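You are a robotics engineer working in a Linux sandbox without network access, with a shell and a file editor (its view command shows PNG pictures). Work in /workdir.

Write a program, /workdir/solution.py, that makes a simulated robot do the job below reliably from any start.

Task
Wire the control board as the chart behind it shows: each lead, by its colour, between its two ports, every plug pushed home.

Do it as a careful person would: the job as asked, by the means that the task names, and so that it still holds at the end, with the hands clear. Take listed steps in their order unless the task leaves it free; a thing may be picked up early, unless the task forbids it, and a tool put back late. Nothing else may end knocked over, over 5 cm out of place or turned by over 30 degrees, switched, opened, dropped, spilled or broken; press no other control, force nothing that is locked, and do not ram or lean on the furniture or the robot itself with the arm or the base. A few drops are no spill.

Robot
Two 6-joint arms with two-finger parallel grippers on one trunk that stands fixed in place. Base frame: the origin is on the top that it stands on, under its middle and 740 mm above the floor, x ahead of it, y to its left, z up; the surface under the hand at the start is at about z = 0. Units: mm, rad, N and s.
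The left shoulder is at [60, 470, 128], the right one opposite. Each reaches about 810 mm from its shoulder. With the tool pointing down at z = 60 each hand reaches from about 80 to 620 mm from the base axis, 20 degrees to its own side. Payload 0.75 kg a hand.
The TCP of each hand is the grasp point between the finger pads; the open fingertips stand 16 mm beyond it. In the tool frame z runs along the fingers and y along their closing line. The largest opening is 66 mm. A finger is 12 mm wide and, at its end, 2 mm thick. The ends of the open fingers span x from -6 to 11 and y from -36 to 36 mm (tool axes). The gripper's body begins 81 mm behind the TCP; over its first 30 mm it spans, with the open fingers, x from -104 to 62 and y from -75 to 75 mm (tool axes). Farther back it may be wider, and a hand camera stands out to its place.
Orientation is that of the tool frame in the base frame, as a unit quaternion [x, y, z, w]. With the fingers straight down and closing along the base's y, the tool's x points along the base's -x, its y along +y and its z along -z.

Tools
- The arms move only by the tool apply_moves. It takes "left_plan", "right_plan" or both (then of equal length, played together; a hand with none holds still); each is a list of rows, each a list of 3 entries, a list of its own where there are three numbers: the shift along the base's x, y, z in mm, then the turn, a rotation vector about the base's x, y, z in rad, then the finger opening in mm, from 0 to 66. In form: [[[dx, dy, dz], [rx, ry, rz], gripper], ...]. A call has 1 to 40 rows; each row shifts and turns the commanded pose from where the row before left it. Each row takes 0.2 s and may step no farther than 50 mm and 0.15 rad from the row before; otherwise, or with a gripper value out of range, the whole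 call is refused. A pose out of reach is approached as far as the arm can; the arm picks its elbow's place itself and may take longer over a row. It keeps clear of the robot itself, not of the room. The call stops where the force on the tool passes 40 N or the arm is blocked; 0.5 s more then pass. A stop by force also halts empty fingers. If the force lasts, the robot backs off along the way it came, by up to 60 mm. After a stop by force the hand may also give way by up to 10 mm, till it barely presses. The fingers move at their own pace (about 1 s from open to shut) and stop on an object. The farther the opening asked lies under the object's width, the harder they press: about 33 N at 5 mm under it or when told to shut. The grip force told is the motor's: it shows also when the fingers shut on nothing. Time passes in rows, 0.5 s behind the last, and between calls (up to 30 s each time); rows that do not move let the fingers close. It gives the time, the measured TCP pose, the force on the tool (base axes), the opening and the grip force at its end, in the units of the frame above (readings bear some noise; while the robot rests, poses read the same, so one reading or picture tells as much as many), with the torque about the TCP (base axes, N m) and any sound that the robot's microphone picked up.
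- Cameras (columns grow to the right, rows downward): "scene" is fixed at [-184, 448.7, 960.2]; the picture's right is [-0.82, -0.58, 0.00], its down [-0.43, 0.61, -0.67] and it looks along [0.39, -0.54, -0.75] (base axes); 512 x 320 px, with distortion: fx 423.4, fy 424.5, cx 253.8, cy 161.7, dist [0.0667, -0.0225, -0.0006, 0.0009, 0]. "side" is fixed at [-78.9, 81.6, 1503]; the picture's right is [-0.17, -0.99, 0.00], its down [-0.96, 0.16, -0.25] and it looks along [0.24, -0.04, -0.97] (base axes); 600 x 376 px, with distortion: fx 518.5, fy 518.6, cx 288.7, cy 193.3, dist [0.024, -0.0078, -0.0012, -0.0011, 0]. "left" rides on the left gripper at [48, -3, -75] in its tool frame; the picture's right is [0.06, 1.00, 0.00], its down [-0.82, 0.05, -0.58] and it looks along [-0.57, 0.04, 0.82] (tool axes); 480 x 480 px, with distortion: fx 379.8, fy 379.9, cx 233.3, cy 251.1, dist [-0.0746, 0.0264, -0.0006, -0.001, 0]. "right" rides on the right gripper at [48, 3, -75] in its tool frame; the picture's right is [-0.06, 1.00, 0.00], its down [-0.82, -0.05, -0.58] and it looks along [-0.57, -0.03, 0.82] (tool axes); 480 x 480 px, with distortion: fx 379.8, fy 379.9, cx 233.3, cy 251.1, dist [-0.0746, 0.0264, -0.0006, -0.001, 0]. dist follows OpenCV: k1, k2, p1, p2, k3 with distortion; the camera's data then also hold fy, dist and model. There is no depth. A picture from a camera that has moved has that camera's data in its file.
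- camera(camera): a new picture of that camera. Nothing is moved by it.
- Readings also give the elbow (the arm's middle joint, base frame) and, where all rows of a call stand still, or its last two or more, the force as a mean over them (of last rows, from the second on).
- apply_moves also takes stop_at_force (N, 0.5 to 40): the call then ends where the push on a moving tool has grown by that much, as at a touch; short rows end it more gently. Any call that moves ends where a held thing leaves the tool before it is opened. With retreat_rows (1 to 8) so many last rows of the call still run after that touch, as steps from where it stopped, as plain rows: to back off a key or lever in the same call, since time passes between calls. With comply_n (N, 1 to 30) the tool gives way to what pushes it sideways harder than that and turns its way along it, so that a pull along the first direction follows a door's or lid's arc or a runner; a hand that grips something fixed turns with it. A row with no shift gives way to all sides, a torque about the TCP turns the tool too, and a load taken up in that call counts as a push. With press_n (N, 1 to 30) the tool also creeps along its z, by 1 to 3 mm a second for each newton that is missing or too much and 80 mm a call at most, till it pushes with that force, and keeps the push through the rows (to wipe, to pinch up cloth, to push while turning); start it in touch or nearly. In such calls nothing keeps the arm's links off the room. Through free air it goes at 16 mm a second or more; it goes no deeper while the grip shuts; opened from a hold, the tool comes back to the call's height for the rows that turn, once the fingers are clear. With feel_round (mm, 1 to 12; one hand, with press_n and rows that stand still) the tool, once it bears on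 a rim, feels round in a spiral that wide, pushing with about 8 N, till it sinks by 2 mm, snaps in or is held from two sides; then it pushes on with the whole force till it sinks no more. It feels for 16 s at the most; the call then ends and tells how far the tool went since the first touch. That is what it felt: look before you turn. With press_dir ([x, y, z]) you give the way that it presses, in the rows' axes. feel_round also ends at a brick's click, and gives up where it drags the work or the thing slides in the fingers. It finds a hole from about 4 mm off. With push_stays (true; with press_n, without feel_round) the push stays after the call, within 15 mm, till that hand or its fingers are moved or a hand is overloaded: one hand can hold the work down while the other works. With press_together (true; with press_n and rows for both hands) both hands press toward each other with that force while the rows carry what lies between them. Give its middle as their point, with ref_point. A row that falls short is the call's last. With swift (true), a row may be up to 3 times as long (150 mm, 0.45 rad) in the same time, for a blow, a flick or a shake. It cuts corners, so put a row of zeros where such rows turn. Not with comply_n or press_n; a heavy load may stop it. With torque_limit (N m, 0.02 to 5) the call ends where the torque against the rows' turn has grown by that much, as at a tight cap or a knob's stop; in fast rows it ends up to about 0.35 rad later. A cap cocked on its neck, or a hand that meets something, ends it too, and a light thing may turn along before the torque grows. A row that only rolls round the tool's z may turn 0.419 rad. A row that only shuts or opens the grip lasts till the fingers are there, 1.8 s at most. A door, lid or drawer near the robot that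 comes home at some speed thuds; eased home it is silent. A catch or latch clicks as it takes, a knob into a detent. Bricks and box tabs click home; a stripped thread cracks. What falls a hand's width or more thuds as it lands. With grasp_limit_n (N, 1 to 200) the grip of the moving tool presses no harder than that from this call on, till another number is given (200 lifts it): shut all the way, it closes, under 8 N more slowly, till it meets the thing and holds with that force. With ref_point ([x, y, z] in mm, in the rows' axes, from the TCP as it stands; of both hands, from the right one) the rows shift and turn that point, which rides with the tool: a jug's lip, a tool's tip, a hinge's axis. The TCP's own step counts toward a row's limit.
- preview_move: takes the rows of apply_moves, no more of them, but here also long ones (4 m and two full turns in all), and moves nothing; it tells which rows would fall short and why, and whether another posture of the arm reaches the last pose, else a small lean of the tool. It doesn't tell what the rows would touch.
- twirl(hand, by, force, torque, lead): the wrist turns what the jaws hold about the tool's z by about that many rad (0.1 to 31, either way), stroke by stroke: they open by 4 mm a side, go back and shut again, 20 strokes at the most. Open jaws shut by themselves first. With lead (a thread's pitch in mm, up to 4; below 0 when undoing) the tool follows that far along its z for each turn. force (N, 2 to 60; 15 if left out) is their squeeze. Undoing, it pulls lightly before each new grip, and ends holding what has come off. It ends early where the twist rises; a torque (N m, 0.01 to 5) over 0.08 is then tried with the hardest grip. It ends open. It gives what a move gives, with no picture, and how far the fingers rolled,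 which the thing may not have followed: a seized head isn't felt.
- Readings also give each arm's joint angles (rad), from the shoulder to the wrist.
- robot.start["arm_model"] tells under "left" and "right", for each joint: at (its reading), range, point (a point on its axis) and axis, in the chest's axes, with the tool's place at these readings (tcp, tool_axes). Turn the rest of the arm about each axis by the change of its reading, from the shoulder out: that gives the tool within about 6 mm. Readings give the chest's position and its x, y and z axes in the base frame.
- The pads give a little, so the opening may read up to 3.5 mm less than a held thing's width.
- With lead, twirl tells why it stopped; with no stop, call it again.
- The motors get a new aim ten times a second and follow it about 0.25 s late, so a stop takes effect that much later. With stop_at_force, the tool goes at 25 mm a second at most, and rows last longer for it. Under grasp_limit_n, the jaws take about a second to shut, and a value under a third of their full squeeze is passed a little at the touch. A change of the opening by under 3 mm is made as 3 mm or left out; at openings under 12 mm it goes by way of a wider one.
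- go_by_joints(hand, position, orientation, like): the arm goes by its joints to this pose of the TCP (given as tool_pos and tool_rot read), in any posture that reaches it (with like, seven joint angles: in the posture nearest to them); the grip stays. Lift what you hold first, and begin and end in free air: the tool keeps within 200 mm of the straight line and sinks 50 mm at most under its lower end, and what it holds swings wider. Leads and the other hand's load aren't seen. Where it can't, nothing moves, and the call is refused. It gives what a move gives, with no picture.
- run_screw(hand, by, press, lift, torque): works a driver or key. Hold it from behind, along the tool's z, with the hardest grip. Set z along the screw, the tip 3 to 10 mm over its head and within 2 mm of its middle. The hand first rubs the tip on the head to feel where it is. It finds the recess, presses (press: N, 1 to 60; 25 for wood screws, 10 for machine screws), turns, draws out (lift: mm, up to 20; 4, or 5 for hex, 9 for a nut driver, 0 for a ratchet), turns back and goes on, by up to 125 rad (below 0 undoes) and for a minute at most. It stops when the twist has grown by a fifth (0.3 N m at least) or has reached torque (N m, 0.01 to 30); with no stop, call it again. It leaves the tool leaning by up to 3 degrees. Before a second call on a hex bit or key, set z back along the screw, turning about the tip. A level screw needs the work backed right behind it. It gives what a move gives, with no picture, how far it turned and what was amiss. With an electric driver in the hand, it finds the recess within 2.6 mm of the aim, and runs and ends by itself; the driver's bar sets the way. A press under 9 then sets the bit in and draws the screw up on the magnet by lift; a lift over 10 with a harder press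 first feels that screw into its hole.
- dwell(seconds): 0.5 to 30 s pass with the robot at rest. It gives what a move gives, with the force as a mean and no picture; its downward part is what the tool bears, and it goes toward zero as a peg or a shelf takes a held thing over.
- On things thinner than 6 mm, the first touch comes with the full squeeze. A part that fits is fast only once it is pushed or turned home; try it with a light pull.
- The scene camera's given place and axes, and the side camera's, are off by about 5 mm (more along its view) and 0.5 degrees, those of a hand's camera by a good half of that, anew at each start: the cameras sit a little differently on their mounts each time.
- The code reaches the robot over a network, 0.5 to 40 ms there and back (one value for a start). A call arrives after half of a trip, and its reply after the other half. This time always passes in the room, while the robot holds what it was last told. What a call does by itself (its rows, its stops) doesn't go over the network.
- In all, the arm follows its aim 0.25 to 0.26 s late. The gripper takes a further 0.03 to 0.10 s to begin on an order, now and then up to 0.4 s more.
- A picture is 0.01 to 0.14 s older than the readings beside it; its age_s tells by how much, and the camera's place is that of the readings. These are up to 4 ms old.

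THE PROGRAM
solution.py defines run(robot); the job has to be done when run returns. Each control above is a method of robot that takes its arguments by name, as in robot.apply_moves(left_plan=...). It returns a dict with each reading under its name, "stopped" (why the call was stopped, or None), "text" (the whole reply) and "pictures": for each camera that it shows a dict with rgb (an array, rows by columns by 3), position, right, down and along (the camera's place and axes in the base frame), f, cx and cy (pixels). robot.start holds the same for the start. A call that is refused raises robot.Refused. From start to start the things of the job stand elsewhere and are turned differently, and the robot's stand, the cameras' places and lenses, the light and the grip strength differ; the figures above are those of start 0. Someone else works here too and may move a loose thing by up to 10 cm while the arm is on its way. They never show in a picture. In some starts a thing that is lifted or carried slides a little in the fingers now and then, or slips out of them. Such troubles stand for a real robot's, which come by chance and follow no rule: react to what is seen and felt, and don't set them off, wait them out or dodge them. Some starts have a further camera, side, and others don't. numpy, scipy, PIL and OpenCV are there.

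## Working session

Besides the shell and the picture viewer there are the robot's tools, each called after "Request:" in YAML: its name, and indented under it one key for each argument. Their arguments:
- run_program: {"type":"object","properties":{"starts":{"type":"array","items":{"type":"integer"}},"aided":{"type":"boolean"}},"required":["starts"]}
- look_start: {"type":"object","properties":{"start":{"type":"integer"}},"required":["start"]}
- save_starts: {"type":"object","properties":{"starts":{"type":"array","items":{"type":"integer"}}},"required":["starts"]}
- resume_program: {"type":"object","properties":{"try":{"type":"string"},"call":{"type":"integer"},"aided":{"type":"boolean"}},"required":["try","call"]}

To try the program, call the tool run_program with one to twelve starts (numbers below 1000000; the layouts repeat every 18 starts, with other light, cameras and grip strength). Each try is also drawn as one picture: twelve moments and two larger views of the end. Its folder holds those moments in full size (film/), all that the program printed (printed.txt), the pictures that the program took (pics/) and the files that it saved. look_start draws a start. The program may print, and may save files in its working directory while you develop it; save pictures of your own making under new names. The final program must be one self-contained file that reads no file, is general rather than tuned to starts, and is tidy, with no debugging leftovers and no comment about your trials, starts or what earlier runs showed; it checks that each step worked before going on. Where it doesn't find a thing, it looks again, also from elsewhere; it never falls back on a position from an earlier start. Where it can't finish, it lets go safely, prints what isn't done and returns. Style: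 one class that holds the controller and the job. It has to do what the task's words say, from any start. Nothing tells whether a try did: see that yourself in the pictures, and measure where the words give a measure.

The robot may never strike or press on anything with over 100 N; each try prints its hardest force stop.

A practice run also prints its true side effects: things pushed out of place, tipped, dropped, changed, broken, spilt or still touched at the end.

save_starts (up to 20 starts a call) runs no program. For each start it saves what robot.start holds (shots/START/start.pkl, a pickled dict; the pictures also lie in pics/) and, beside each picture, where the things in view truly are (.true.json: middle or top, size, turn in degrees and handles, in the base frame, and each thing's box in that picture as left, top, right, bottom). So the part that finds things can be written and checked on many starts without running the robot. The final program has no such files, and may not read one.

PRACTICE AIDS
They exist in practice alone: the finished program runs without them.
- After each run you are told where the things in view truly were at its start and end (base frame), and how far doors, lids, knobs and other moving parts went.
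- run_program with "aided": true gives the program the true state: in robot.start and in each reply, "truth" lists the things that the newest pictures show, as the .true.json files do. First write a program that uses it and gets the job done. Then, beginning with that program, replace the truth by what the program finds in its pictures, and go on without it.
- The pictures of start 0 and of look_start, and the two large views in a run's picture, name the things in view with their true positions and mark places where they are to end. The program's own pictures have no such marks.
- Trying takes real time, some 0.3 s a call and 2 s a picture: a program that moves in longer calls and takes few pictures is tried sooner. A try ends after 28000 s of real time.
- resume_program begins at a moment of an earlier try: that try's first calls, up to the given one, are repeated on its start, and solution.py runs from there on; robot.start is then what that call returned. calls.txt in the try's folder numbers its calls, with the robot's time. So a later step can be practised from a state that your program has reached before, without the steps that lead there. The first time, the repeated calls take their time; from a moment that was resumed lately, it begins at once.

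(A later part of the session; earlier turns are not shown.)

```bash
cd /workdir && ls && wc -l src/*.py && cat src/e10.py && cat build.sh sm.sh lg.sh
```

```text
__pycache__
ba0.pkl
ba0.py
ba1.pkl
ba1.py
ba2.pkl
ba2.py
base.py
build.sh
fitk.py
kin.py
lg.sh
lib.py
lib2.py
lib_wood.txt
mont.py
pics
runs
shots
sm.sh
solution.py
src
src_012
src_014
src_015
start0
t_band.py
t_chart0.py
t_chart1.py
t_chart2.py
t_close.py
t_col.py
t_det.py
t_dims.py
t_dims2.py
t_dims3.py
t_fric.py
t_fric2.py
t_fric3.py
t_h.py
t_held.py
t_k.py
t_maps.py
t_mark.py
t_mock.py
t_plan.py
t_plan2.py
t_plug.py
t_plugged.py
t_prev.py
t_prev2.py
t_push.py
t_reach.py
t_shift.py
t_spot.py
t_spring.py
t_tail.py
v
vis0.py
   466 src/a_geom.py
   356 src/b_plug.py
   221 src/c_ctrl.py
   187 src/d_look.py
    47 src/e1.py
    17 src/e10.py
    23 src/e2.py
    25 src/e3.py
    72 src/e4.py
    57 src/e5.py
    14 src/e6.py
    61 src/e7.py
    40 src/e8.py
    20 src/e9.py
   233 src/e_hand.py
   256 src/f_plan.py
   133 src/g_job.py
    48 src/x_dev.py
  2276 total


_wire_all = Wiring.wire_all
def wire_all2(self):
    if not getattr(self, 'once', 0):
        self.once = 1
        for colour in ('green', 'yellow', 'blue'):
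            self.look_for(colour); room, loops = self.room(colour), self.loops()
            ways = [w for w in self.shifts(colour, room, loops) if w[1][3][0] == THICK and min(apart(w[1][2], p) for p in self.loose[colour]) > 105]
            c, a = self.cheapest(ways, self.can_shift)
            say('LEAD forced', colour, c)
            if a: self.shift(*a)
        for colour in ('green', 'yellow', 'blue'):
            for k in range(3):
                if len(self.free_ports(colour)) == 2: self.advance(colour, True)
    _wire_all(self)
Wiring.wire_all = wire_all2
#!/bin/sh
cd /workdir && cat src/a_geom.py src/b_plug.py src/c_ctrl.py src/d_look.py src/e_hand.py src/f_plan.py src/g_job.py src/x_dev.py > solution.py && python -m py_compile solution.py
#!/bin/bash
# summary of a try's log: one line per step
python3 - "$@" <<'P'
import sys,re
line=''
for l in open(f'runs/{sys.argv[1]}/out.txt'):
    l=re.sub(r'\s+',' ',l.replace('array(','')).strip(); m=re.match(r'\[(\d+)\] (.*)',l)
    if not m: print(l[:150]); continue
    i,t=m.groups()
    t=re.sub(r'-?\d+\.\d*',lambda x:str(round(float(x.group()))) if t.startswith(('LEAD','WIRE','SHIFT')) else x.group(),t)
    if t.startswith('LEAD'): print(line); line=f'[{i}] '+re.sub(r'[\[\],)]','',t[5:]).replace('  ',' '); n=0
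    elif t.startswith(('WIRE','SHIFT')): line+=' | '+t.split('[')[0].strip()
    elif t.startswith('marks'): line+=' P'
    elif t.startswith('plugged'): a=t.replace('[ ','[').split(); line+=f' p{a[1]}:{a[2]}:{a[3][1:]}'
    elif t.startswith(('gripped','pinched')): line+=' g'+t.split()[1]
    elif t.startswith(('tipped','REFUSED','not ','no cable','no route','NO WAY','blocked','END','CRASH','!!','*')): line+=' S' if t=='!! heard: snap' else ' <'+t[:60]+'>'
print(line)
P
#!/bin/bash
awk -F'[][]' -v a=$2 -v b=$3 '$2>=a && $2<=b' runs/$1/out.txt | sed -e 's/array(//g' -e 's/  */ /g' | cut -c1-${4:-100}
```

```bash
cd /workdir && cat src/a_geom.py src/b_plug.py
```

```text
"""Wires the control board as the chart behind it shows."""
import itertools

import cv2
import numpy as np
from scipy.linalg import block_diag
from scipy.spatial.transform import Rotation

HANDS = ("left", "right")
DEG = np.pi / 180
OPEN = 66.0

# The board, in its own frame: the origin lies on the bench under the middle of the modules'
# front faces; x points into them, y to the left, z up.
TOP, DEPTH, FEET, PLATE, LIP, PORT_Z, BOARD_END = 48.0, 63.0, 4.0, 8.0, 4.0, 24.0, 325.0
WOOD, BLACK = (165, 128, 75), (28, 28, 28)
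MODULES = (  # y, width, colour, width of the printed name, and its ink's middle from y
    (282, 58, (175, 140, 30), 41, 1.9), (202, 90, (180, 170, 150), 39, 0.7), (122, 58, (45, 43, 40), 40, -0.1),
    (0, 174, (110, 110, 105), 82, -0.2), (-122, 58, (190, 90, 30), 34, -0.6), (-202, 90, (35, 115, 105), 38, 0.6),
    (-282, 58, (80, 50, 115), 42, 0.0))
PORTS = (  # y, kind, label
    (282, "round", "OUT"), (223, "round", "POWER"), (181, "square", "NET"), (122, "flat", "DATA"),
    (63, "square", "NET"), (21, "flat", "DATA"), (-21, "round", "LAMP"), (-63, "square", "BUS"),
    (-122, "round", "IN"), (-181, "square", "IN"), (-223, "square", "OUT"), (-282, "square", "IN"))
LABELS = {  # width, and the ink's middle from the label's: to the left, upward
    "OUT": (19, 0.5, 0.2), "POWER": (29, 0.0, 0.2), "NET": (18, 1.0, 0.2), "DATA": (23, 0.6, 0.0),
    "LAMP": (26, -0.7, -0.1), "BUS": (18.5, 0.5, -0.1), "IN": (9, 0.15, 0.0)}
MOUTHS = {"round": (8.0, 8.0), "square": (14.5, 11.0), "flat": (14.6, 7.2)}

# The chart leans back behind the board and shows it at this scale.
CHART_FOOT, CHART_LEAN, CHART_SCALE = 109.0, 25 * DEG, 0.85
INKS = {  # the hues of its lines against the paper: logarithms of red and of blue over green
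    "red": (0.9, 0.0), "orange": (0.52, -0.68), "white": (0.0, 0.0), "blue": (-0.38, 0.55), "yellow": (0.11, -1.15),
    "green": (-0.76, -0.48)}

# A finger's outline in the hand's frame, y counted outward from its pad.
FINGER = np.array([(17.0, 16.5, -15.0), (11.8, 1.0, 15.6), (11.5, 0.0, 15.6), (1.7, 0.0, 16.0), (-17.3, 5.6, -35.0)])

# The map of the bench, in the base frame, one cell to the millimetre.
MAP_X, MAP_Y = np.arange(-20.0, 540.0), np.arange(-720.0, 720.0)
CELLS = np.stack(np.meshgrid(MAP_X, MAP_Y, [0.0], indexing="ij"), -1)[:, :, 0]

# A wall may stand beside the bench: the elbows go no farther than this past the board's ends.
ELBOW_ROOM = 170.0
# Heights of a hand, and how far it then has to keep from the axis of its own shoulder.
SHOULDER_ROOM = (16, 70, 140, 190), (207, 188, 110, 0)

# Half of the band within which friction holds each joint, what each metre of reach adds to it,
# and the joints' stiffness in N m per rad.
STICTION = np.array([0.13, 0.15, 0.25, 0.25, 0.25, 0.15]) * DEG
STICTION_BY_REACH = np.array([0.0, 1.8, 0.35, 0.0, 0.0, 0.0]) * DEG
STIFFNESS = np.array([170.0, 150.0, 400.0, 50.0, 150.0, 20.0])


# ---------------------------------------------------------------------------- geometry

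def pose(turn=(0, 0, 0), shift=(0, 0, 0)):
    """A 4 x 4 pose from a rotation vector (or matrix) and a shift."""
    T = np.eye(4)
    turn = np.array(turn, float)
    T[:3, :3] = turn if turn.ndim == 2 else cv2.Rodrigues(turn)[0]
    T[:3, 3] = shift
    return T


def inverse(T):
    return pose(T[:3, :3].T, -T[:3, :3].T @ T[:3, 3])


def apply(T, points):
    return np.asarray(points, float) @ T[:3, :3].T + T[:3, 3]


def rotvec(R):
    return Rotation.from_matrix(R[:3, :3]).as_rotvec()


def nudge(z):
    """A small pose from three shifts and three turns."""
    return pose(z[3:6], z[:3])


def offset(T):
    """The inverse of nudge."""
    return np.r_[T[:3, 3], rotvec(T)]


def gap(A, B):
    """Shift and turn from pose A to pose B, in the axes that both are given in."""
    return np.r_[B[:3, 3] - A[:3, 3], rotvec(B[:3, :3] @ A[:3, :3].T)]


def flat(x, y, z, yaw):
    return pose((0, 0, yaw), (x, y, z))


def raised(T, height):
    return pose(shift=(0, 0, height)) @ T


def heading(T):
    return np.arctan2(T[1, 0], T[0, 0])


def wrap(angle):
    return (angle + np.pi) % (2 * np.pi) - np.pi


def downward(lean=0.0):
    """The hand pointing down, its camera behind it, its fingers leaning ahead (+x) by lean."""
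    return pose((0, -lean, 0)) @ pose((0, np.pi, 0))


def spread(*sigmas):
    """A covariance from three spreads in mm and three in degrees."""
    return np.diag((np.array(sigmas, float) * [1, 1, 1, DEG, DEG, DEG]) ** 2)


def chain(arm, q):
    """How each joint's axis, and last the tool, is displaced at joint angles q."""
    links = [np.eye(4)]
    for axis, point, angle in zip(arm["axis"], arm["point"], q - arm["at"]):
        R = cv2.Rodrigues(axis * angle)[0]
        links.append(links[-1] @ pose(R, point - R @ point))
    return np.array(links)


def forward(arm, q):
    """The tool's pose at joint angles q, and the Jacobian of its shift and turn."""
    links = chain(arm, q)
    T = links[-1] @ arm["tool"]
    axes, points = (np.einsum("nij,nj->ni", links[:-1, :3, :3], arm[key]) for key in ("axis", "point"))
    return T, np.vstack([np.cross(axes, T[:3, 3] - points - links[:-1, :3, 3]).T, axes.T])


def solve(arm, target, q):
    """Joint angles near q that put the tool at target, or None."""
    q = np.array(q, float)
    weight = np.array([1, 1, 1, 200, 200, 200.0])
    for _ in range(10):
        T, J = forward(arm, q)
        miss, J = gap(T, target) * weight, J * weight[:, None]
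        if np.abs(miss).max() < 0.01:
            return q
        step = np.linalg.solve(J.T @ J + 4 * np.eye(6), J.T @ miss)
        q = np.clip(q + step * min(1, 0.5 / np.abs(step).max()), *arm["range"].T)
    return None


def project(view, points):
    """Pixels of points given in the camera's frame."""
    points = np.asarray(points, float)
    depth = np.maximum(points[..., 2], 5.0)
    x, y = np.clip(points[..., 0] / depth, -3, 3), np.clip(points[..., 1] / depth, -3, 3)
    k1, k2, p1, p2 = view["dist"][:4]
    r2 = np.minimum(x * x + y * y, 1.5)
    scale = 1 + k1 * r2 + k2 * r2 * r2
    return np.stack([view["f"] * (x * scale + 2 * p1 * x * y + p2 * (r2 + 2 * x * x)) + view["cx"],
                     view["fy"] * (y * scale + p1 * (r2 + 2 * y * y) + 2 * p2 * x * y) + view["cy"]], -1)


def sample(image, pixels):
    pixels = np.asarray(pixels, np.float32)
    if pixels.ndim == 2:
        return sample(image, pixels[:, None])[:, 0]
    return cv2.remap(image, pixels[..., 0], pixels[..., 1], cv2.INTER_LINEAR)


def camera_pose(picture):
    u, _, v = np.linalg.svd(np.array([picture["right"], picture["down"], picture["along"]], float).T)
    return pose(u @ v, picture["position"])


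def fit(view, T, prior, measure, rounds, guess=(0,) * 6, bloom=1e-3):
    """Refines T (a thing's pose in the camera's frame) under a prior covariance in the thing's frame.

    measure(T, round) gives points of the thing, the pixels where they are seen, the direction in
    which each is measured and its spread; bloom is the spread of an error that all of them share.
    Returns the change, its covariance and the residuals.
    """
    z, stiffness = np.r_[guess, 0.0], np.linalg.inv(block_diag(prior, bloom ** 2))
    normal, residual = stiffness, np.zeros(0)
    steps = np.diag([1e-2] * 3 + [1e-4] * 3 + [1e-2])
    for each in rounds:
        found = measure(T @ nudge(z), each)
        if len(found) == 0:
            return np.zeros(6), prior, np.zeros(0)
        points, seen, direction, sigma = found[:, :3], found[:, 3:5], found[:, 5:7], found[:, 7]

        def misses(change):
            return (np.sum((project(view, apply(T @ nudge(change), points)) - seen) * direction, 1) + change[6]) / sigma

        residual = misses(z)
        J = np.array([(misses(z + step) - residual) / step.sum() for step in steps]).T
        for softness in (8, 4, 2, 1.5, 1.5):
            weight = 1 / (1 + (residual / softness) ** 2)
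            normal = J.T @ (J * weight[:, None]) + stiffness
            z = z - np.linalg.solve(normal, J.T @ (residual * weight) + stiffness @ z)
            residual = misses(z)
    return z[:6], np.linalg.inv(normal)[:6, :6], residual


def find_edges(view, T, edges, reach, sigma, least=0.4):
    """Looks across a thing's edges for steps of the expected colour.

    Each row of edges holds a point, the edge's direction, a direction to its inner side and the
    colour step (inner less outer, in roots of the values). Returns rows as fit() takes them.
    """
    points, along, inward, contrast = edges[:, :3], edges[:, 3:6], edges[:, 6:9], edges[:, 9:]
    pixels = project(view, apply(T, points))
    tangent = project(view, apply(T, points + along)) - pixels
    across = np.c_[-tangent[:, 1], tangent[:, 0]] / (np.linalg.norm(tangent, axis=1)[:, None] + 1e-9)
    across *= np.sign(np.sum(across * (project(view, apply(T, points + inward)) - pixels), 1))[:, None]
    ticks = np.arange(-reach - 1.5, reach + 1.6, 0.5)
    line = pixels[:, None] + across[:, None] * ticks[None, :, None]
    shade = np.einsum("nkc,nc->nk", sample(view["root"], line), contrast / np.linalg.norm(contrast, axis=1)[:, None])
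    free = sample(view["free"], line) > 0.99
    step = (shade[:, 4:] - shade[:, :-4]) * (free[:, 4:] & free[:, :-4])
    best = step[:, 1:-1].argmax(1) + 1
    before, peak, after = (step[np.arange(len(step)), best + k] for k in (-1, 0, 1))
    good = (peak > least) & (before > 0) & (after > 0) & (peak >= np.maximum(before, after))
    good &= sample(view["free"], pixels) > 0.99
    place = ticks[best + 2] + 0.25 * (before - after) / np.minimum(before - 2 * peak + after, -1e-6)
    return np.c_[points, pixels + across * place[:, None], across, np.full(len(points), sigma)][good]


def edge_rows(start, end, inward, inner, outer, pitch=6.0, margin=4.0):
    """Points along a straight edge, as find_edges() takes them."""
    start, end = np.array(start, float), np.array(end, float)
    length = np.linalg.norm(end - start)
    along = (end - start) / length
    return [np.r_[start + along * s, along, inward, np.sqrt(inner) - np.sqrt(outer)]
            for s in np.linspace(margin, length - margin, max(2, int(length / pitch)))]


# ---------------------------------------------------------------------------- the fingers

def finger_outline(opening, side):
    return FINGER * [1, side, 1] + [0, side * opening / 2, 0]


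def free_of_fingers(view, mount, opening, margin=3):
    """1 where the picture is not covered by the fingers."""
    height, width = view["rgb"].shape[:2]
    free = np.ones((height, width), np.uint8)
    for side in (-1, 1):
        far, *tip, root = project(view, apply(inverse(mount), finger_outline(opening, side)))
        far, root = tip[0] + 8 * (far - tip[0]), tip[-1] + 3 * (root - tip[-1])
        outline = np.array([far, *tip, root, (far[0], root[1])])
        cv2.fillPoly(free, [np.int32(outline * 4)], 0, shift=2)
    free[[0, -1]], free[:, [0, -1]] = 0, 0
    return cv2.erode(free, np.ones((2 * margin + 1,) * 2, np.uint8)).astype(np.float32)


def find_mount(views, mount):
    """The camera's pose in the frame of the fingers, from their outline in several pictures."""
    brightest = np.max([view["root"] for view in views], 0)
    view = dict(views[0], root=brightest, free=np.ones(brightest.shape[:2], np.float32))
    rows = []
    for side in (-1, 1):
        far, back, tip, front, root = finger_outline(view["opening"], side)
        rows += edge_rows(back, (back + far) / 2, (0, side, -3), BLACK, WOOD, 2, 1.5)
        rows += edge_rows(tip, front, (0, side, 0), BLACK, WOOD, 1, 1.5)
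        rows += edge_rows(front, (front + root) / 2, (0, side, 0), BLACK, WOOD, 3, 1.5)
    z, _, residual = fit(view, inverse(mount), spread(4, 4, 4, 0.3, 0.3, 0.3),
                         lambda T, reach: find_edges(view, T, np.array(rows), reach, reach / 5, 0.8), (30, 15, 6, 3))
    if np.sum(np.abs(residual) < 2) < len(rows) / 2:
        return None
    return inverse(inverse(mount) @ nudge(z))


# ---------------------------------------------------------------------------- the board

def board_edges():
    rows = edge_rows((-LIP, -BOARD_END, FEET), (-LIP, BOARD_END, FEET), (0, 0, 1), BLACK, WOOD)
    for y, width, colour, _, _ in MODULES:
        colour = np.array(colour)
        if colour.max() < 60:
            continue
        rows += edge_rows((0, y - width / 2, PLATE), (0, y + width / 2, PLATE), (0, 0, 1), colour, BLACK)
        for side in (-1, 1):
            end = y + side * width / 2
            rows += edge_rows((0, end, PLATE), (0, end, TOP), (0, -side, 0), colour, colour * 0.3)
            rows += edge_rows((0, end, TOP), (0.6 * DEPTH, end, TOP), (0, -side, 0), colour, colour * 0.3)
    return np.array(rows)


def board_marks():
    """The ports and the printing: middle, its ink's offset, upward direction, width and height."""
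    marks = []
    for y, kind, label in PORTS:
        width, aside, up = LABELS[label]
        marks.append(((0, y, PORT_Z), (0, 0), (0, 0, 1), *MOUTHS[kind]))
        marks.append(((0, y, 40.0), (aside, up), (0, 0, 1), width, 7.0))
        marks.append(((10.3, y, TOP + 0.25), (aside, up), (1, 0, 0), width, 7.0))
    return marks + [((28.4, y, TOP + 0.25), (aside, 0), (1, 0, 0), width, 9.0) for y, _, _, width, aside in MODULES]


BOARD_EDGES, BOARD_MARKS = board_edges(), board_marks()


def find_marks(view, T, sigma):
    """Finds the middles of the ports and labels near where T puts them; rows as fit() takes them."""
    rows, eye = [], inverse(T)[:3, 3]
    left = np.array([0.0, 1.0, 0.0])
    for index, (middle, ink, up, width, height) in enumerate(BOARD_MARKS):
        middle, up = np.array(middle, float), np.array(up, float)
        sight = eye - middle
        distance = np.linalg.norm(sight)
        if sight @ np.cross(up, left) * view["f"] < 0.45 * distance ** 2 or index in view.get("hidden", ()):
            continue
        a = np.arange(-width / 2 - 3, width / 2 + 3.1, 0.4)
        b = np.arange(-height / 2 - 2, height / 2 + 2.1, 0.4)
        place = middle
        for _ in range(2):
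            pixels = project(view, apply(T, place + a[None, :, None] * left + b[:, None, None] * up))
            shown = sample(view["free"], pixels).min(0) > 0.99
            whole = shown[4:-4].all()
            if shown.sum() < 25 or (not whole and index % 3 == 0 and index < 36):
                break
            patch = sample(view["log"], pixels)[:, shown]
            low, high = (cv2.blur(rim.mean(0, keepdims=True), (9, 1)) for rim in (patch[:2], patch[-2:]))
            share = np.linspace(0, 1, len(b))[:, None, None]
            ink_depth = np.linalg.norm(patch - low * (1 - share) - high * share, axis=-1)
            full = np.percentile(ink_depth, 93)
            if full < 0.15:
                break
            weight = np.clip(ink_depth / full - 0.3, 0, 0.5)
            move = np.array([weight.sum(0) @ a[shown], weight.sum(1) @ b]) / weight.sum()
            place = place + (move[0] - ink[0]) * whole * left + move[1] * up
        else:
< truncated lines 332-507 >
    return rounded_box(-BODY, 0, width, height, 1.85), boot, rounded_box(-2, *nose, 0.3)


PARTS = {kind: plug_parts(kind) for kind in SHAPES}


def likeness(tone, colour):
    """0 on wood and on other colours, 1 on a lead of this colour; tone is the log picture less the wood's."""
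    hue, wanted = tone[..., [0, 2]] - tone[..., 1:2], np.array(LEADS[colour][1], np.float32)
    size = np.linalg.norm(wanted)
    along = hue @ wanted / size
    aside = np.abs(hue @ np.array([-wanted[1], wanted[0]])) / size
    like = np.clip(along / size * 1.5 - 0.15, 0, 1) * np.clip(2 - aside / (0.03 + 0.2 * np.abs(along)), 0, 1)
    if colour == "white":
        return like * np.clip((tone[..., 1] + 0.75) * 4, 0, 1) * np.clip((0.75 - along) * 6, 0, 1)
    return like * np.clip((tone.max(-1) + 1.9) * 3, 0, 1)


def shade(view, colour):
    """A picture of how much each pixel has of a lead's colour, be it lit, shaded or glossy."""
    if colour not in view:
        tone = view["tone"]
        red, blue = tone[..., 0] - tone[..., 1], tone[..., 2] - tone[..., 1]
        lit = np.clip((tone.max(-1) + 1.6) * 3, 0, 1)
        if colour == "white":
            like = np.clip((blue - red) * 3.5, -0.3, 1.3) * np.clip((tone[..., 1] + 1.4) * 3, 0, 1)
        elif colour == "green":
            like = np.clip((-red - 0.08) * 3, 0, 1) * np.clip((0.3 - blue) * 7, 0, 1) * lit
        elif colour == "red":
            like = np.clip((red + 0.6 * np.minimum(blue, 0) - 0.1) * 1.7, 0, 1) * lit
        elif colour == "orange":
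            like = np.clip((red - 0.15) * 5, 0, 1)
        else:
            like = 0
        view[colour] = (like if colour == "white" else np.maximum(like, likeness(tone, colour))).astype(np.float32)
    return view[colour]


def outline(view, T, kind, pitch=4.0):
    """Points on a plug's outline in the picture: place on the plug, pixel, outward direction and part.

    The parts are 0 the body, 1 the boot, 2 the nose and 3 the body's edge before the nose.
    """
    hulls, rows = [], []
    for points in PARTS[kind]:
        pixels = project(view, apply(T, points)).astype(np.float32)
        order = cv2.convexHull(pixels, returnPoints=False)[:, 0]
        hulls.append((points[order], pixels[order]))

    def inside(part, pixel):
        return cv2.pointPolygonTest(hulls[part][1], (float(pixel[0]), float(pixel[1])), True) > -2

    from_behind = inverse(T)[0, 3] < 0
    for part, (points, pixels) in enumerate(hulls[:2] if view.get("plugged") else hulls):
        points, closed = np.vstack([points, points[:1]]), np.vstack([pixels, pixels[:1]])
        steps = np.diff(closed, axis=0)
        run = np.r_[0, np.cumsum(np.linalg.norm(steps, axis=1))]
        for at in np.arange(0.01, run[-1], pitch):
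            k = np.searchsorted(run, at) - 1
            share = (at - run[k]) / (run[k + 1] - run[k])
            point, pixel = points[k] + share * (points[k + 1] - points[k]), closed[k] + share * steps[k]
            at_nose = part == 0 and inside(2, pixel)
            if inside(1 if part == 0 else 0, pixel) or (at_nose and not from_behind):
                continue
            if part == 1 and point[0] < PARTS[kind][1][:, 0].min() + 1:
                continue
            outward = np.array([steps[k, 1], -steps[k, 0]]) / (run[k + 1] - run[k])
            rows.append(np.r_[point, pixel, outward * np.sign(outward @ (pixel - pixels.mean(0))), 3 if at_nose else part])
    return np.array(rows).reshape(-1, 8)


def by_contrast(rows, colour):
    """The points of an outline that show by their contrast alone, not by the lead's colour."""
    return (rows[:, 7] == 2) | ((rows[:, 7] == 3) & (colour == "white"))


def find_outline(view, T, colour, reach):
    """Looks across a plug's outline for the end of its colour; rows as fit() takes them, and the part."""
    rows = outline(view, T, LEADS[colour][0])
    if len(rows) == 0:
        return rows
    points, outward, plain = rows[:, :3], rows[:, 5:7], by_contrast(rows, colour)
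    pixels = project(view, apply(T, points))
    ticks = np.arange(-reach - 4, reach + 4.1, 0.5)
    line = pixels[:, None] + outward[:, None] * ticks[None, :, None]
    like, root = sample(shade(view, colour), line), sample(view["root"], line)
    free = sample(view["free"], line) > 0.99
    slope = np.linalg.norm(root[:, 6:-2] - root[:, 2:-6], axis=-1)
    fall = np.where(plain[:, None], np.minimum(slope * 0.6, 0.7), like[:, :-8] - like[:, 8:]) * (free[:, :-8] & free[:, 8:])
    best = (fall * slope)[:, 4:-4].argmax(1) + 4
    each = np.arange(len(rows))
    around = best[:, None] + np.arange(-3, 4)
    weight = slope[each[:, None], around]
    weight = np.maximum(weight - 0.6 * weight.max(1, keepdims=True), 0) + 1e-6
    place = np.sum(weight * ticks[around + 4], 1) / weight.sum(1)
    good = (fall[each, best] > 0.35) & (np.abs(place) < reach)
    sigma = (0.5 + reach / 4) * np.where(rows[:, 7] == 2, 2.0, 1.0)
    return np.c_[points, pixels + outward * place[:, None], outward, sigma, rows[:, 7]][good]


def search_plug(view, T, colour, turns, shifts):
    """Tries turns about the body's middle and shifts of a plug's pose T; gives the best pose and its score."""
    like, best = shade(view, colour), (-1.0, T)
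    for turn in turns:
        swung = pose(shift=MIDDLE) @ pose(turn) @ pose(shift=-MIDDLE)
        rows = outline(view, T @ swung, LEADS[colour][0], 5.0)
        if len(rows) == 0:
            continue
        pixels = project(view, apply(T, apply(swung, rows[:, :3]) + shifts[:, None]))
        inner, outer = pixels - 2.5 * rows[:, 5:7], pixels + 2.5 * rows[:, 5:7]
        contrast = np.linalg.norm(sample(view["root"], inner) - sample(view["root"], outer), axis=-1)
        fall = np.where(by_contrast(rows, colour), np.minimum(contrast * 0.3, 0.5), sample(like, inner) - sample(like, outer))
        free = np.minimum(sample(view["free"], inner), sample(view["free"], outer)) > 0.99
        score = np.sum(np.clip(fall, -0.3, 0.8) * free, 1) / (free.sum(1) + 0.15 * len(rows))
        if score.max() > best[0]:
            best = (score.max(), T @ pose(shift=shifts[score.argmax()]) @ swung)
    return best[::-1]


def map_pixels(points):
    return np.stack([points[..., 1] - MAP_Y[0], points[..., 0] - MAP_X[0]], -1)


def read_map(image, points):
    return sample(image, map_pixels(np.atleast_2d(points)))


def around(point, radius):
    """The cells of the map near a point."""
    return np.hypot(MAP_X[:, None] - point[0], MAP_Y - point[1]) < radius


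def room_from(cells):
    """How far each cell of the map is from the nearest of these."""
    return cv2.distanceTransform((~cells).astype(np.uint8), cv2.DIST_L2, 5)


def widened(cells, by):
    return room_from(cells) <= by


def grid(*axes):
    return np.stack(np.meshgrid(*axes, indexing="ij"), -1).reshape(-1, len(axes)).astype(float)


def spot_plugs(like, kind):
    """Plugs lying on the map of a lead's colour, best first."""
    (length, width, height), nose = SHAPES[kind]["body"], SHAPES[kind]["nose"][0]
    half, middle = width / 2, np.linspace(3 - length, -3, 6)
    patches = ((1.0, grid(middle, (2 - half, 0, half - 2))),
               (0.35, grid(-length - np.array([4, 8, 12, 16]), (0,))),
               (-0.6, grid(middle, (-half - 5, half + 5))),
               (-0.25, grid(-length - np.array([5, 9]), (-half - 1, half + 1))),
               (-0.2, grid(np.array([3, 6]), (-half, half))),
               (-0.35, grid(nose + np.array([4, 8]), (-2, 0, 2))))
    points = np.vstack([patch for _, patch in patches]) + [length / 2, 0]
    weights = np.concatenate([np.full(len(patch), weight / len(patch)) for weight, patch in patches])
    tried = (points[None] + grid(np.arange(-9, 10, 1.5), np.arange(-3, 3.1, 1.5))[:, None]) @ [1, 1j]
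    yaws = np.arange(0, 360, 6) * DEG
    tried = (tried[None] * np.exp(1j * yaws)[:, None, None]).reshape(-1, len(points))
    yaws = np.repeat(yaws, len(tried) // len(yaws))
    thick = cv2.GaussianBlur(like, (0, 0), 4.0)
    found = []
    for _ in range(14):
        i, j = np.unravel_index(thick.argmax(), thick.shape)
        if thick[i, j] < 0.5:
            break
        cv2.circle(thick, (int(j), int(i)), 14, 0, -1)
        score = sample(like, np.stack([tried.imag + j, tried.real + i], -1)) @ weights
        first = score.argmax()
        for best in (first, np.argmax(score * (np.cos(yaws - yaws[first]) < 0))):
            if score[best] > 0.5:
                front = tried[best, 0] - np.exp(1j * yaws[best]) * ((points[0] - [length / 2, 0]) @ [1, 1j])
                T = flat(MAP_X[i] + front.real, MAP_Y[j] + front.imag, height / 2, yaws[best])
                cable = sum(read_map(like, C[:3, 3])[0] for C in follow_cable(like, T, 64)[3:])
                found.append((score[best] + 0.03 * cable, T))
    plugs = []
    for score, T in sorted(found, key=lambda each: -each[0]):
        if score > 0.85 and all(np.linalg.norm(body_middle(T) - body_middle(other)) > 13 for other in plugs):
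            plugs.append(T)
    return plugs


def body_middle(T):
    return apply(T, MIDDLE)


def follow_cable(like, plug, length=CABLE - 8):
    """Poses along the cable behind a lying plug, one to each STEP, all heading toward the plug."""
    point, way, lost, poses = apply(plug, (-BODY, 0, 0)), heading(plug), 0, []
    turns = np.linspace(-0.5, 0.5, 11)
    while len(poses) < length / STEP and lost < 9:
        back = -np.c_[np.cos(way + turns), np.sin(way + turns), 0 * turns]
        ahead = sample(like, map_pixels(point + back[:, None] * np.array([3, 5, 8, 12, 17])[:, None]))
        best = np.argmax(ahead.mean(1) - 0.2 * np.abs(turns))
        point, way = point + STEP * back[best], way + turns[best]
        lost = 0 if read_map(like, point)[0] > 0.3 else lost + 1
        poses.append(flat(*point[:2], THICK / 2, way))
    return poses[:len(poses) - lost]


def bent(plug, bend, length):
    """Where the cable behind a plug is after so much length, if it lies in an even arc; heading away from the plug."""
    angle = bend * length / CABLE
    chord = length * np.sinc(angle / 2 / np.pi)
    end = apply(plug, (-BODY - chord * np.cos(angle / 2), -chord * np.sin(angle / 2), 0))
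    return flat(*end[:2], THICK / 2, heading(plug) + np.pi + angle)


def places_round(plug, length, fixed):
    """Where the cable may be laid that is held so far behind a plug, each place with a cost; a plug that isn't fixed may be towed."""
    for bend, twist in (grid(np.arange(-140, 141, 10), [0]) if fixed else grid(np.arange(-120, 121, 20), (0, 35, -35))) * DEG:
        slack = length * (0.1 if twist else 0.03) + 8 * fixed
        yield 15 * abs(twist) + 8 * abs(bend), bent(plug, bend, length - slack) @ flat(0, 0, 0, twist)
    for way, tow in grid(np.arange(-45, 46, 9) * DEG, [] if fixed else (70, 140)):
        yield 10, plug @ flat(0, 0, 0, np.pi + way) @ pose(shift=(BODY + length + tow, 0, 0))


def glide(start, place, turn):
    """Level poses from start to a place, turning by so much on the way."""
    return [flat(*(start[:3, 3] + (place - start[:3, 3]) * share), heading(start) + turn * share)
            for share in (0.25, 0.5, 0.75, 1)]


def apart(A, B):
    return np.linalg.norm(A[:2, 3] - B[:2, 3])


def bearing(start, end):
    return np.arctan2(end[1] - start[1], end[0] - start[0])


def fit_plug(view, T, colour, prior, guess):
    """Refines a plug's pose in the camera's frame from a guess, T being the expected pose.

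    Also gives the share of its body's outline that was found.
    """
    z = fit(view, T, prior, lambda T, reach: find_outline(view, T, colour, reach), (5, 3, 2), offset(inverse(T) @ guess),
            0.5 if LEADS[colour][0] == "round" else 0.2)[0]
    T = T @ nudge(z)
    expected, found = outline(view, T, LEADS[colour][0]), find_outline(view, T, colour, 1.5)
    if len(found) == 0:
        return T, 0.0
    ends = expected[:, None, 3:5] + expected[:, None, 5:7] * np.array([-2.0, 2.0])[:, None]
    visible = np.sum((expected[:, 7] % 3 == 0) & (sample(view["free"], ends).min(1) > 0.99))
    return T, np.sum(found[:, 8] % 3 == 0) / max(visible, 12)


def about_pads(doubt):
    """A covariance about the middle of the finger pads, carried over to the plug's frame."""
    lever = np.eye(6)
    lever[2, 4], lever[1, 5] = -12, 12
    return lever @ doubt @ lever.T


def grip_on(size, along, lean=LEAN, tilt=0.0):
    """The hand's pose in the frame of a lying thing of this width and height, the fingertips just off the bench."""
    lowest = 0.7 - size[1] / 2 + abs(np.sin(tilt)) * (size[0] / 2 + 5)
    return pose((tilt, 0, 0), (-along, 0, lowest)) @ downward(lean) @ pose(shift=-FINGER[2])


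def girth(colour):
    return SHAPES[LEADS[colour][0]]["body"][1:]


def lying(plug, colour):
    """A plug's pose if it lay flat on the bench."""
    return flat(*plug[:2, 3], girth(colour)[1] / 2, heading(plug))


def nose_length(colour):
    return SHAPES[LEADS[colour][0]]["nose"][0]


def usual_grip(colour):
    return grip_on(girth(colour), ALONG)


def sits_well(held, colour):
    """Whether a plug that sits so in the fingers can be brought home without their meeting the module."""
    hand = inverse(held)
    heel, tip, root = apply(hand, FINGER[2:])
    foremost = tip[0] + max(root[0] - tip[0], 0) * (TOP - PORT_Z - tip[2]) / (root[2] - tip[2])
    return foremost < 2 and tip[0] > 9 - BODY and heel[2] + tip[2] < -1 and -5 * DEG < np.arcsin(hand[0, 2]) < 40 * DEG


def finger_room(room, hand, width):
    """The least room at and between the fingertips of a hand that is open round a thing of this width."""
    return read_map(room, apply(hand, grid((1, 6, 11), (-width / 2 - 4, 0, width / 2 + 4), [16]))).min()


def slewed(plug, angle):
    """A lying plug's pose after fingers that come askew by an angle have turned it straight."""
    return plug @ flat(5 - ALONG, 0, 0, angle) @ pose(shift=(ALONG - 5, 0, 0))


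def trail(points, tail, loops):
    """Where a lead's far plug is dragged to as the other is carried through the points, and a cost
    for a cable that still runs under a wired loop then, or is hooked round one on the way."""
    under, hooked = True, False
    for point in np.concatenate([np.linspace(a, b, 8) for a, b in zip(points, points[1:])]):
        tail = point + (tail - point) * TRAIL / np.linalg.norm((tail - point)[:2])
        covered = read_map(loops, np.linspace(point, tail, 25)) > 0.5
        under = under and covered.any()
        hooked = hooked or (under and covered[0])
    return tail, 60 * under + 300 * hooked


def hanging(socket, toward, kept):
    """How the loose plug of a half-wired lead comes to lie if it is brought to a point; the cable
    straightens, and keeps only a share of the swing to the side."""
    root = socket @ flat(-BODY - BOOT, 0, 0, np.pi)
    swing = np.clip(kept * wrap(bearing(root[:3, 3], toward) - heading(root)), -1.6, 1.6)
    front = apply(root, (259 - 39 * swing ** 2) * np.array([np.cos(swing), np.sin(swing), 0]))
    return flat(*front[:2], 6.5, heading(root) + 1.55 * swing)
```

```bash
cd /workdir && sed -n 330,466p src/a_geom.py && sed -n 1,45p src/b_plug.py
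```

```text
            place = place + (move[0] - ink[0]) * whole * left + move[1] * up
        else:
            breadth = np.sqrt(weight.sum(1) @ (b - move[1]) ** 2 / weight.sum()) / height
            if not 0.17 < breadth < 0.42 or abs(move[1]) > 0.8 or np.linalg.norm(low - high, axis=-1).max() > 0.6:
                continue
            seen = place + (ink[0] if whole else move[0]) * left
            point = middle + (ink[0] if whole else move[0]) * left + ink[1] * whole * up
            pixel, to_left, to_up = project(view, apply(T, [seen, seen + left, seen + up]))
            for line, size in ((to_left - pixel, 1 if whole else 3), (to_up - pixel, 1 + width / 15 if whole else 0)):
                if size:
                    rows.append(np.r_[point, pixel, np.array([-line[1], line[0]]) / np.linalg.norm(line), sigma * size, index])
    return np.array(rows)


def sketch_board(view, T, shrink, border):
    """A coarse drawing of the board at T, with its coverage as a fourth channel."""
    size = np.array(view["rgb"].shape[:2]) // shrink + 2 * border
    image = np.zeros((*size, 4), np.uint8)

    def face(corners, colour):
        corners = apply(T, corners)
        if corners[:, 2].min() > 15:
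            pixels = project(view, corners) / shrink + border
            cv2.fillConvexPoly(image, np.int32(pixels * 8), [int(v) for v in colour] + [255], 8, 3)

    for y in range(-340, 340, 20):
        face([(-25, y, 0), (DEPTH + 40, y, 0), (DEPTH + 40, y + 20, 0), (-25, y + 20, 0)], WOOD)
    for y in np.arange(-BOARD_END, BOARD_END, 26):
        face([(-LIP, y, FEET), (DEPTH + LIP, y, PLATE), (DEPTH + LIP, y + 26, PLATE), (-LIP, y + 26, FEET)], BLACK)
    eye = inverse(T)[:3, 3]
    for y, width, colour, _, _ in sorted(MODULES, key=lambda module: -abs(module[0] - eye[1])):
        a, b, colour = y - width / 2, y + width / 2, np.array(colour)
        for end in (a, b):
            face([(0, end, PLATE), (DEPTH, end, PLATE), (DEPTH, end, TOP), (0, end, TOP)], colour * 0.5)
        face([(0, a, PLATE), (0, b, PLATE), (0, b, TOP), (0, a, TOP)], colour * 0.85)
        face([(0, a, TOP), (0, b, TOP), (DEPTH, b, TOP), (DEPTH, a, TOP)], colour)
    return image.astype(np.float32)


def correlate(image, shown, pattern, covered):
    """Normalised correlation of a masked pattern over a masked image, and the overlap's area."""
    def slide(a, b):
        return cv2.matchTemplate(np.ascontiguousarray(a, np.float32), np.ascontiguousarray(b, np.float32), cv2.TM_CCORR)

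    area = slide(shown, covered) + 1
    both = first = second = 0
    for k in range(3):
        a, b = image[..., k] * shown, pattern[..., k] * covered
        sum_a, sum_b = slide(a, covered), slide(shown, b)
        both = both + slide(a, b) - sum_a * sum_b / area
        first = first + slide(a * image[..., k], covered) - sum_a ** 2 / area
        second = second + slide(shown, b * pattern[..., k]) - sum_b ** 2 / area
    return both / np.sqrt(np.maximum(first * second, 1.0)), area


def match_board(view, T, border):
    """Rolls and swings the camera till the drawing of the board fits the picture; also gives the score."""
    shrink = 4
    picture = cv2.resize(view["root"], None, fx=1 / shrink, fy=1 / shrink, interpolation=cv2.INTER_AREA)
    free = cv2.resize(view["free"], None, fx=1 / shrink, fy=1 / shrink, interpolation=cv2.INTER_AREA) > 0.99
    best = (-1.0, T)
    for roll in np.arange(-8, 9, 2) * DEG:
        rolled = pose((0, 0, roll)) @ T
        sketch = sketch_board(view, rolled, shrink, border)
        score, area = correlate(np.sqrt(sketch[..., :3]), sketch[..., 3] / 255, picture, free)
        score *= area > 1200
        row, column = np.unravel_index(score.argmax(), score.shape)
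        if score[row, column] > best[0]:
            swing = np.array([row - border, border - column, 0]) * shrink / view["f"]
            best = (score[row, column], pose(swing) @ rolled)
    return best


def overhead(view, xs, ys, z):
    """Pixels of a level grid, whether the picture shows them, and how far the eye is off each point's plumb line."""
    points = np.stack([*np.meshgrid(xs, ys, indexing="ij"), np.full((len(xs), len(ys)), z)], -1)
    seen = apply(inverse(view["eye"]), points)
    pixels = project(view, seen)
    shown = (sample(view["free"], pixels) > 0.99) & (seen[..., 2] > 30)
    return pixels, shown, np.linalg.norm(points[..., :2] - view["eye"][:2, 3], axis=-1) / (view["eye"][2, 3] - z)


def spot_board(view):
    """The likeliest places and yaws of the board, from its modules' colours."""
    cell, reach = 5.0, 70
    xs, ys = (view["eye"][k, 3] + cell * np.arange(-150, 151) for k in (0, 1))
    pixels, shown, slant = overhead(view, xs, ys, TOP)
    picture, shown = sample(cv2.blur(view["root"], (5, 5)), pixels), shown & (slant < 1.1)
    u, v = np.meshgrid(*[cell * np.arange(-reach, reach + 1)] * 2, indexing="ij")
    found, places = [], []
    for yaw in np.arange(-28, 29, 4) * DEG:
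        x, y = u * np.cos(yaw) + v * np.sin(yaw), v * np.cos(yaw) - u * np.sin(yaw)
        pattern = np.zeros((*x.shape, 3)) + WOOD
        for middle, width, colour, _, _ in MODULES:
            pattern[(np.abs(y - middle) < width / 2 + 3) & (x > -20) & (x < DEPTH)] = colour
        covered = (x > -45) & (x < DEPTH + 20) & (np.abs(y) < BOARD_END + 20)
        score, area = correlate(picture, shown, np.sqrt(pattern), covered)
        score *= np.minimum(area / 1100, 1)
        for _ in range(2):
            i, j = np.unravel_index(score.argmax(), score.shape)
            found.append((score[i, j], xs[i + reach], ys[j + reach], 0.0, yaw))
            score[max(i - 12, 0):i + 12, max(j - 12, 0):j + 12] = 0
    for score, *place in sorted(found, reverse=True):
        if score > 0.4 and all(np.hypot(place[0] - other[0], place[1] - other[1]) > 60 for other in places):
            places.append(np.array(place))
    return places[:3]


# ---------------------------------------------------------------------------- the chart

def read_lines(view, sheet):
    """The colour of the line that leaves each port of the chart, for those that the picture shows.

    The sheet's frame lies at the middle of its foot; the drawing is found by the modules' boxes.
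    """
    ups, ys, leeway = np.arange(185, 300), np.arange(-275, 276), 30
    pattern = np.full((len(ups), len(ys), 3), 200.0)
    for y, width, colour, _, _ in MODULES:
        pattern[np.ix_(np.abs(ups - 254) < 37, np.abs(ys - CHART_SCALE * y) < CHART_SCALE * width / 2)] = colour
    for y, _, _ in PORTS:
        pattern[np.ix_(np.abs(ups - 225) < 7, np.abs(ys - CHART_SCALE * y) < 7)] = BLACK
    y, up = np.meshgrid(*(np.arange(axis[0] - leeway, axis[-1] + leeway + 1) for axis in (ys, ups)))
    pixels = project(view, apply(inverse(view["eye"]) @ sheet, np.stack([0 * y, y, up], -1)))
    shown = sample(view["free"], pixels) > 0.99
    score, area = correlate(sample(view["root"], pixels), shown, np.sqrt(pattern), np.ones(pattern.shape[:2]))
    row, column = np.unravel_index(np.argmax(score * (area > 8000)), score.shape)
    band, shown = sample(view["log"], pixels)[row:row + 24], shown[row:row + 24].all(0)
    lines = {}
    for port, (y, _, _) in enumerate(PORTS):
        middle = column + int(CHART_SCALE * y - ys[0])
        profile = np.median(band[:, middle - 20:middle + 21], 0)
        tone = cv2.blur((profile - np.percentile(profile, 70, 0))[None], (3, 1))[0, 14:27]
        red, green, blue = tone[np.ptp(tone, axis=1).argmax()]
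        miss, colour = min((np.hypot(red - green - ink[0], blue - green - ink[1]), each) for each, ink in INKS.items())
        if score[row, column] > 0.6 and shown[middle - 20:middle + 21].all() and miss < 0.45:
            lines[port] = colour
    return lines


# ---------------------------------------------------------------------------- leads and plugs

# Each lead's kind of plug, and its hue against the wood (logarithms of red and of blue over green).
LEADS = {"red": ("round", (0.95, 0.15)), "orange": ("round", (0.45, -0.75)), "white": ("flat", (-0.16, 0.36)),
         "blue": ("square", (-0.65, 0.95)), "yellow": ("square", (0.0, -1.2)), "green": ("square", (-1.0, -0.25))}
# A plug's frame lies in its body's front face, x toward the nose. Sizes are along, across, up.
BODY, BOOT, MIDDLE = 29.1, 10.5, np.array([-14.5, 0.0, 0.0])
SHAPES = {"square": {"body": (BODY, 16.0, 13.0), "nose": (11.0, 11.7, 8.0)},
          "flat": {"body": (BODY, 16.0, 12.0), "nose": (7.4, 12.0, 4.5)},
          "round": {"body": (BODY, 13.0, 13.0), "nose": (8.0, 5.5, 5.5)}}
# The cable's length and thickness, and the steps in which it is followed.
CABLE, THICK, STEP = 222.0, 5.0, 4.0
# The fingers' lean and their place behind a plug's front, the height at which it is carried, how
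# far off the other plug then trails, and how far a lead is lifted to shift it.
LEAN, ALONG, CARRY, TRAIL, LIFT = 15 * DEG, 18.0, 58.0, 270.0, 42.0
# What the planner charges for shifting a lead before wiring it.
DETOUR = 170.0


def rounded_box(back, front, width, height, bevel):
    """Points on a box with rounded edges."""
    k = np.arange(400) + 0.5
    x = 1 - k / 200
    ways = np.c_[x, np.sqrt(1 - x * x) * np.cos(k * 2.39996), np.sqrt(1 - x * x) * np.sin(k * 2.39996)]
    return np.sign(ways) * (np.array([front - back, width, height]) / 2 - bevel) + bevel * ways + [(front + back) / 2, 0, 0]


def turned(*profile):
    """Points on a turned part, from places along it and the radii there."""
    return np.array([(x, r * np.cos(a), r * np.sin(a)) for x, r in profile for a in np.arange(0, 360, 7.5) * DEG])


def plug_parts(kind):
    """The body, the boot and the nose."""
    (_, width, height), nose = SHAPES[kind]["body"], SHAPES[kind]["nose"]
    boot = turned((-BODY - BOOT, 2.6), (-BODY, 4.3))
    if kind == "round":
        return (turned((-BODY, 5.2), (1.7 - BODY, 6.25), (-1.1, 6.25), (0, 5.15)), boot,
                turned((-2, 2.75), (nose[0] - 1.5, 2.75), (nose[0] - 0.5, 2.2), (nose[0], 1.4)))
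    return rounded_box(-BODY, 0, width, height, 1.85), boot, rounded_box(-2, *nose, 0.3)


PARTS = {kind: plug_parts(kind) for kind in SHAPES}
```

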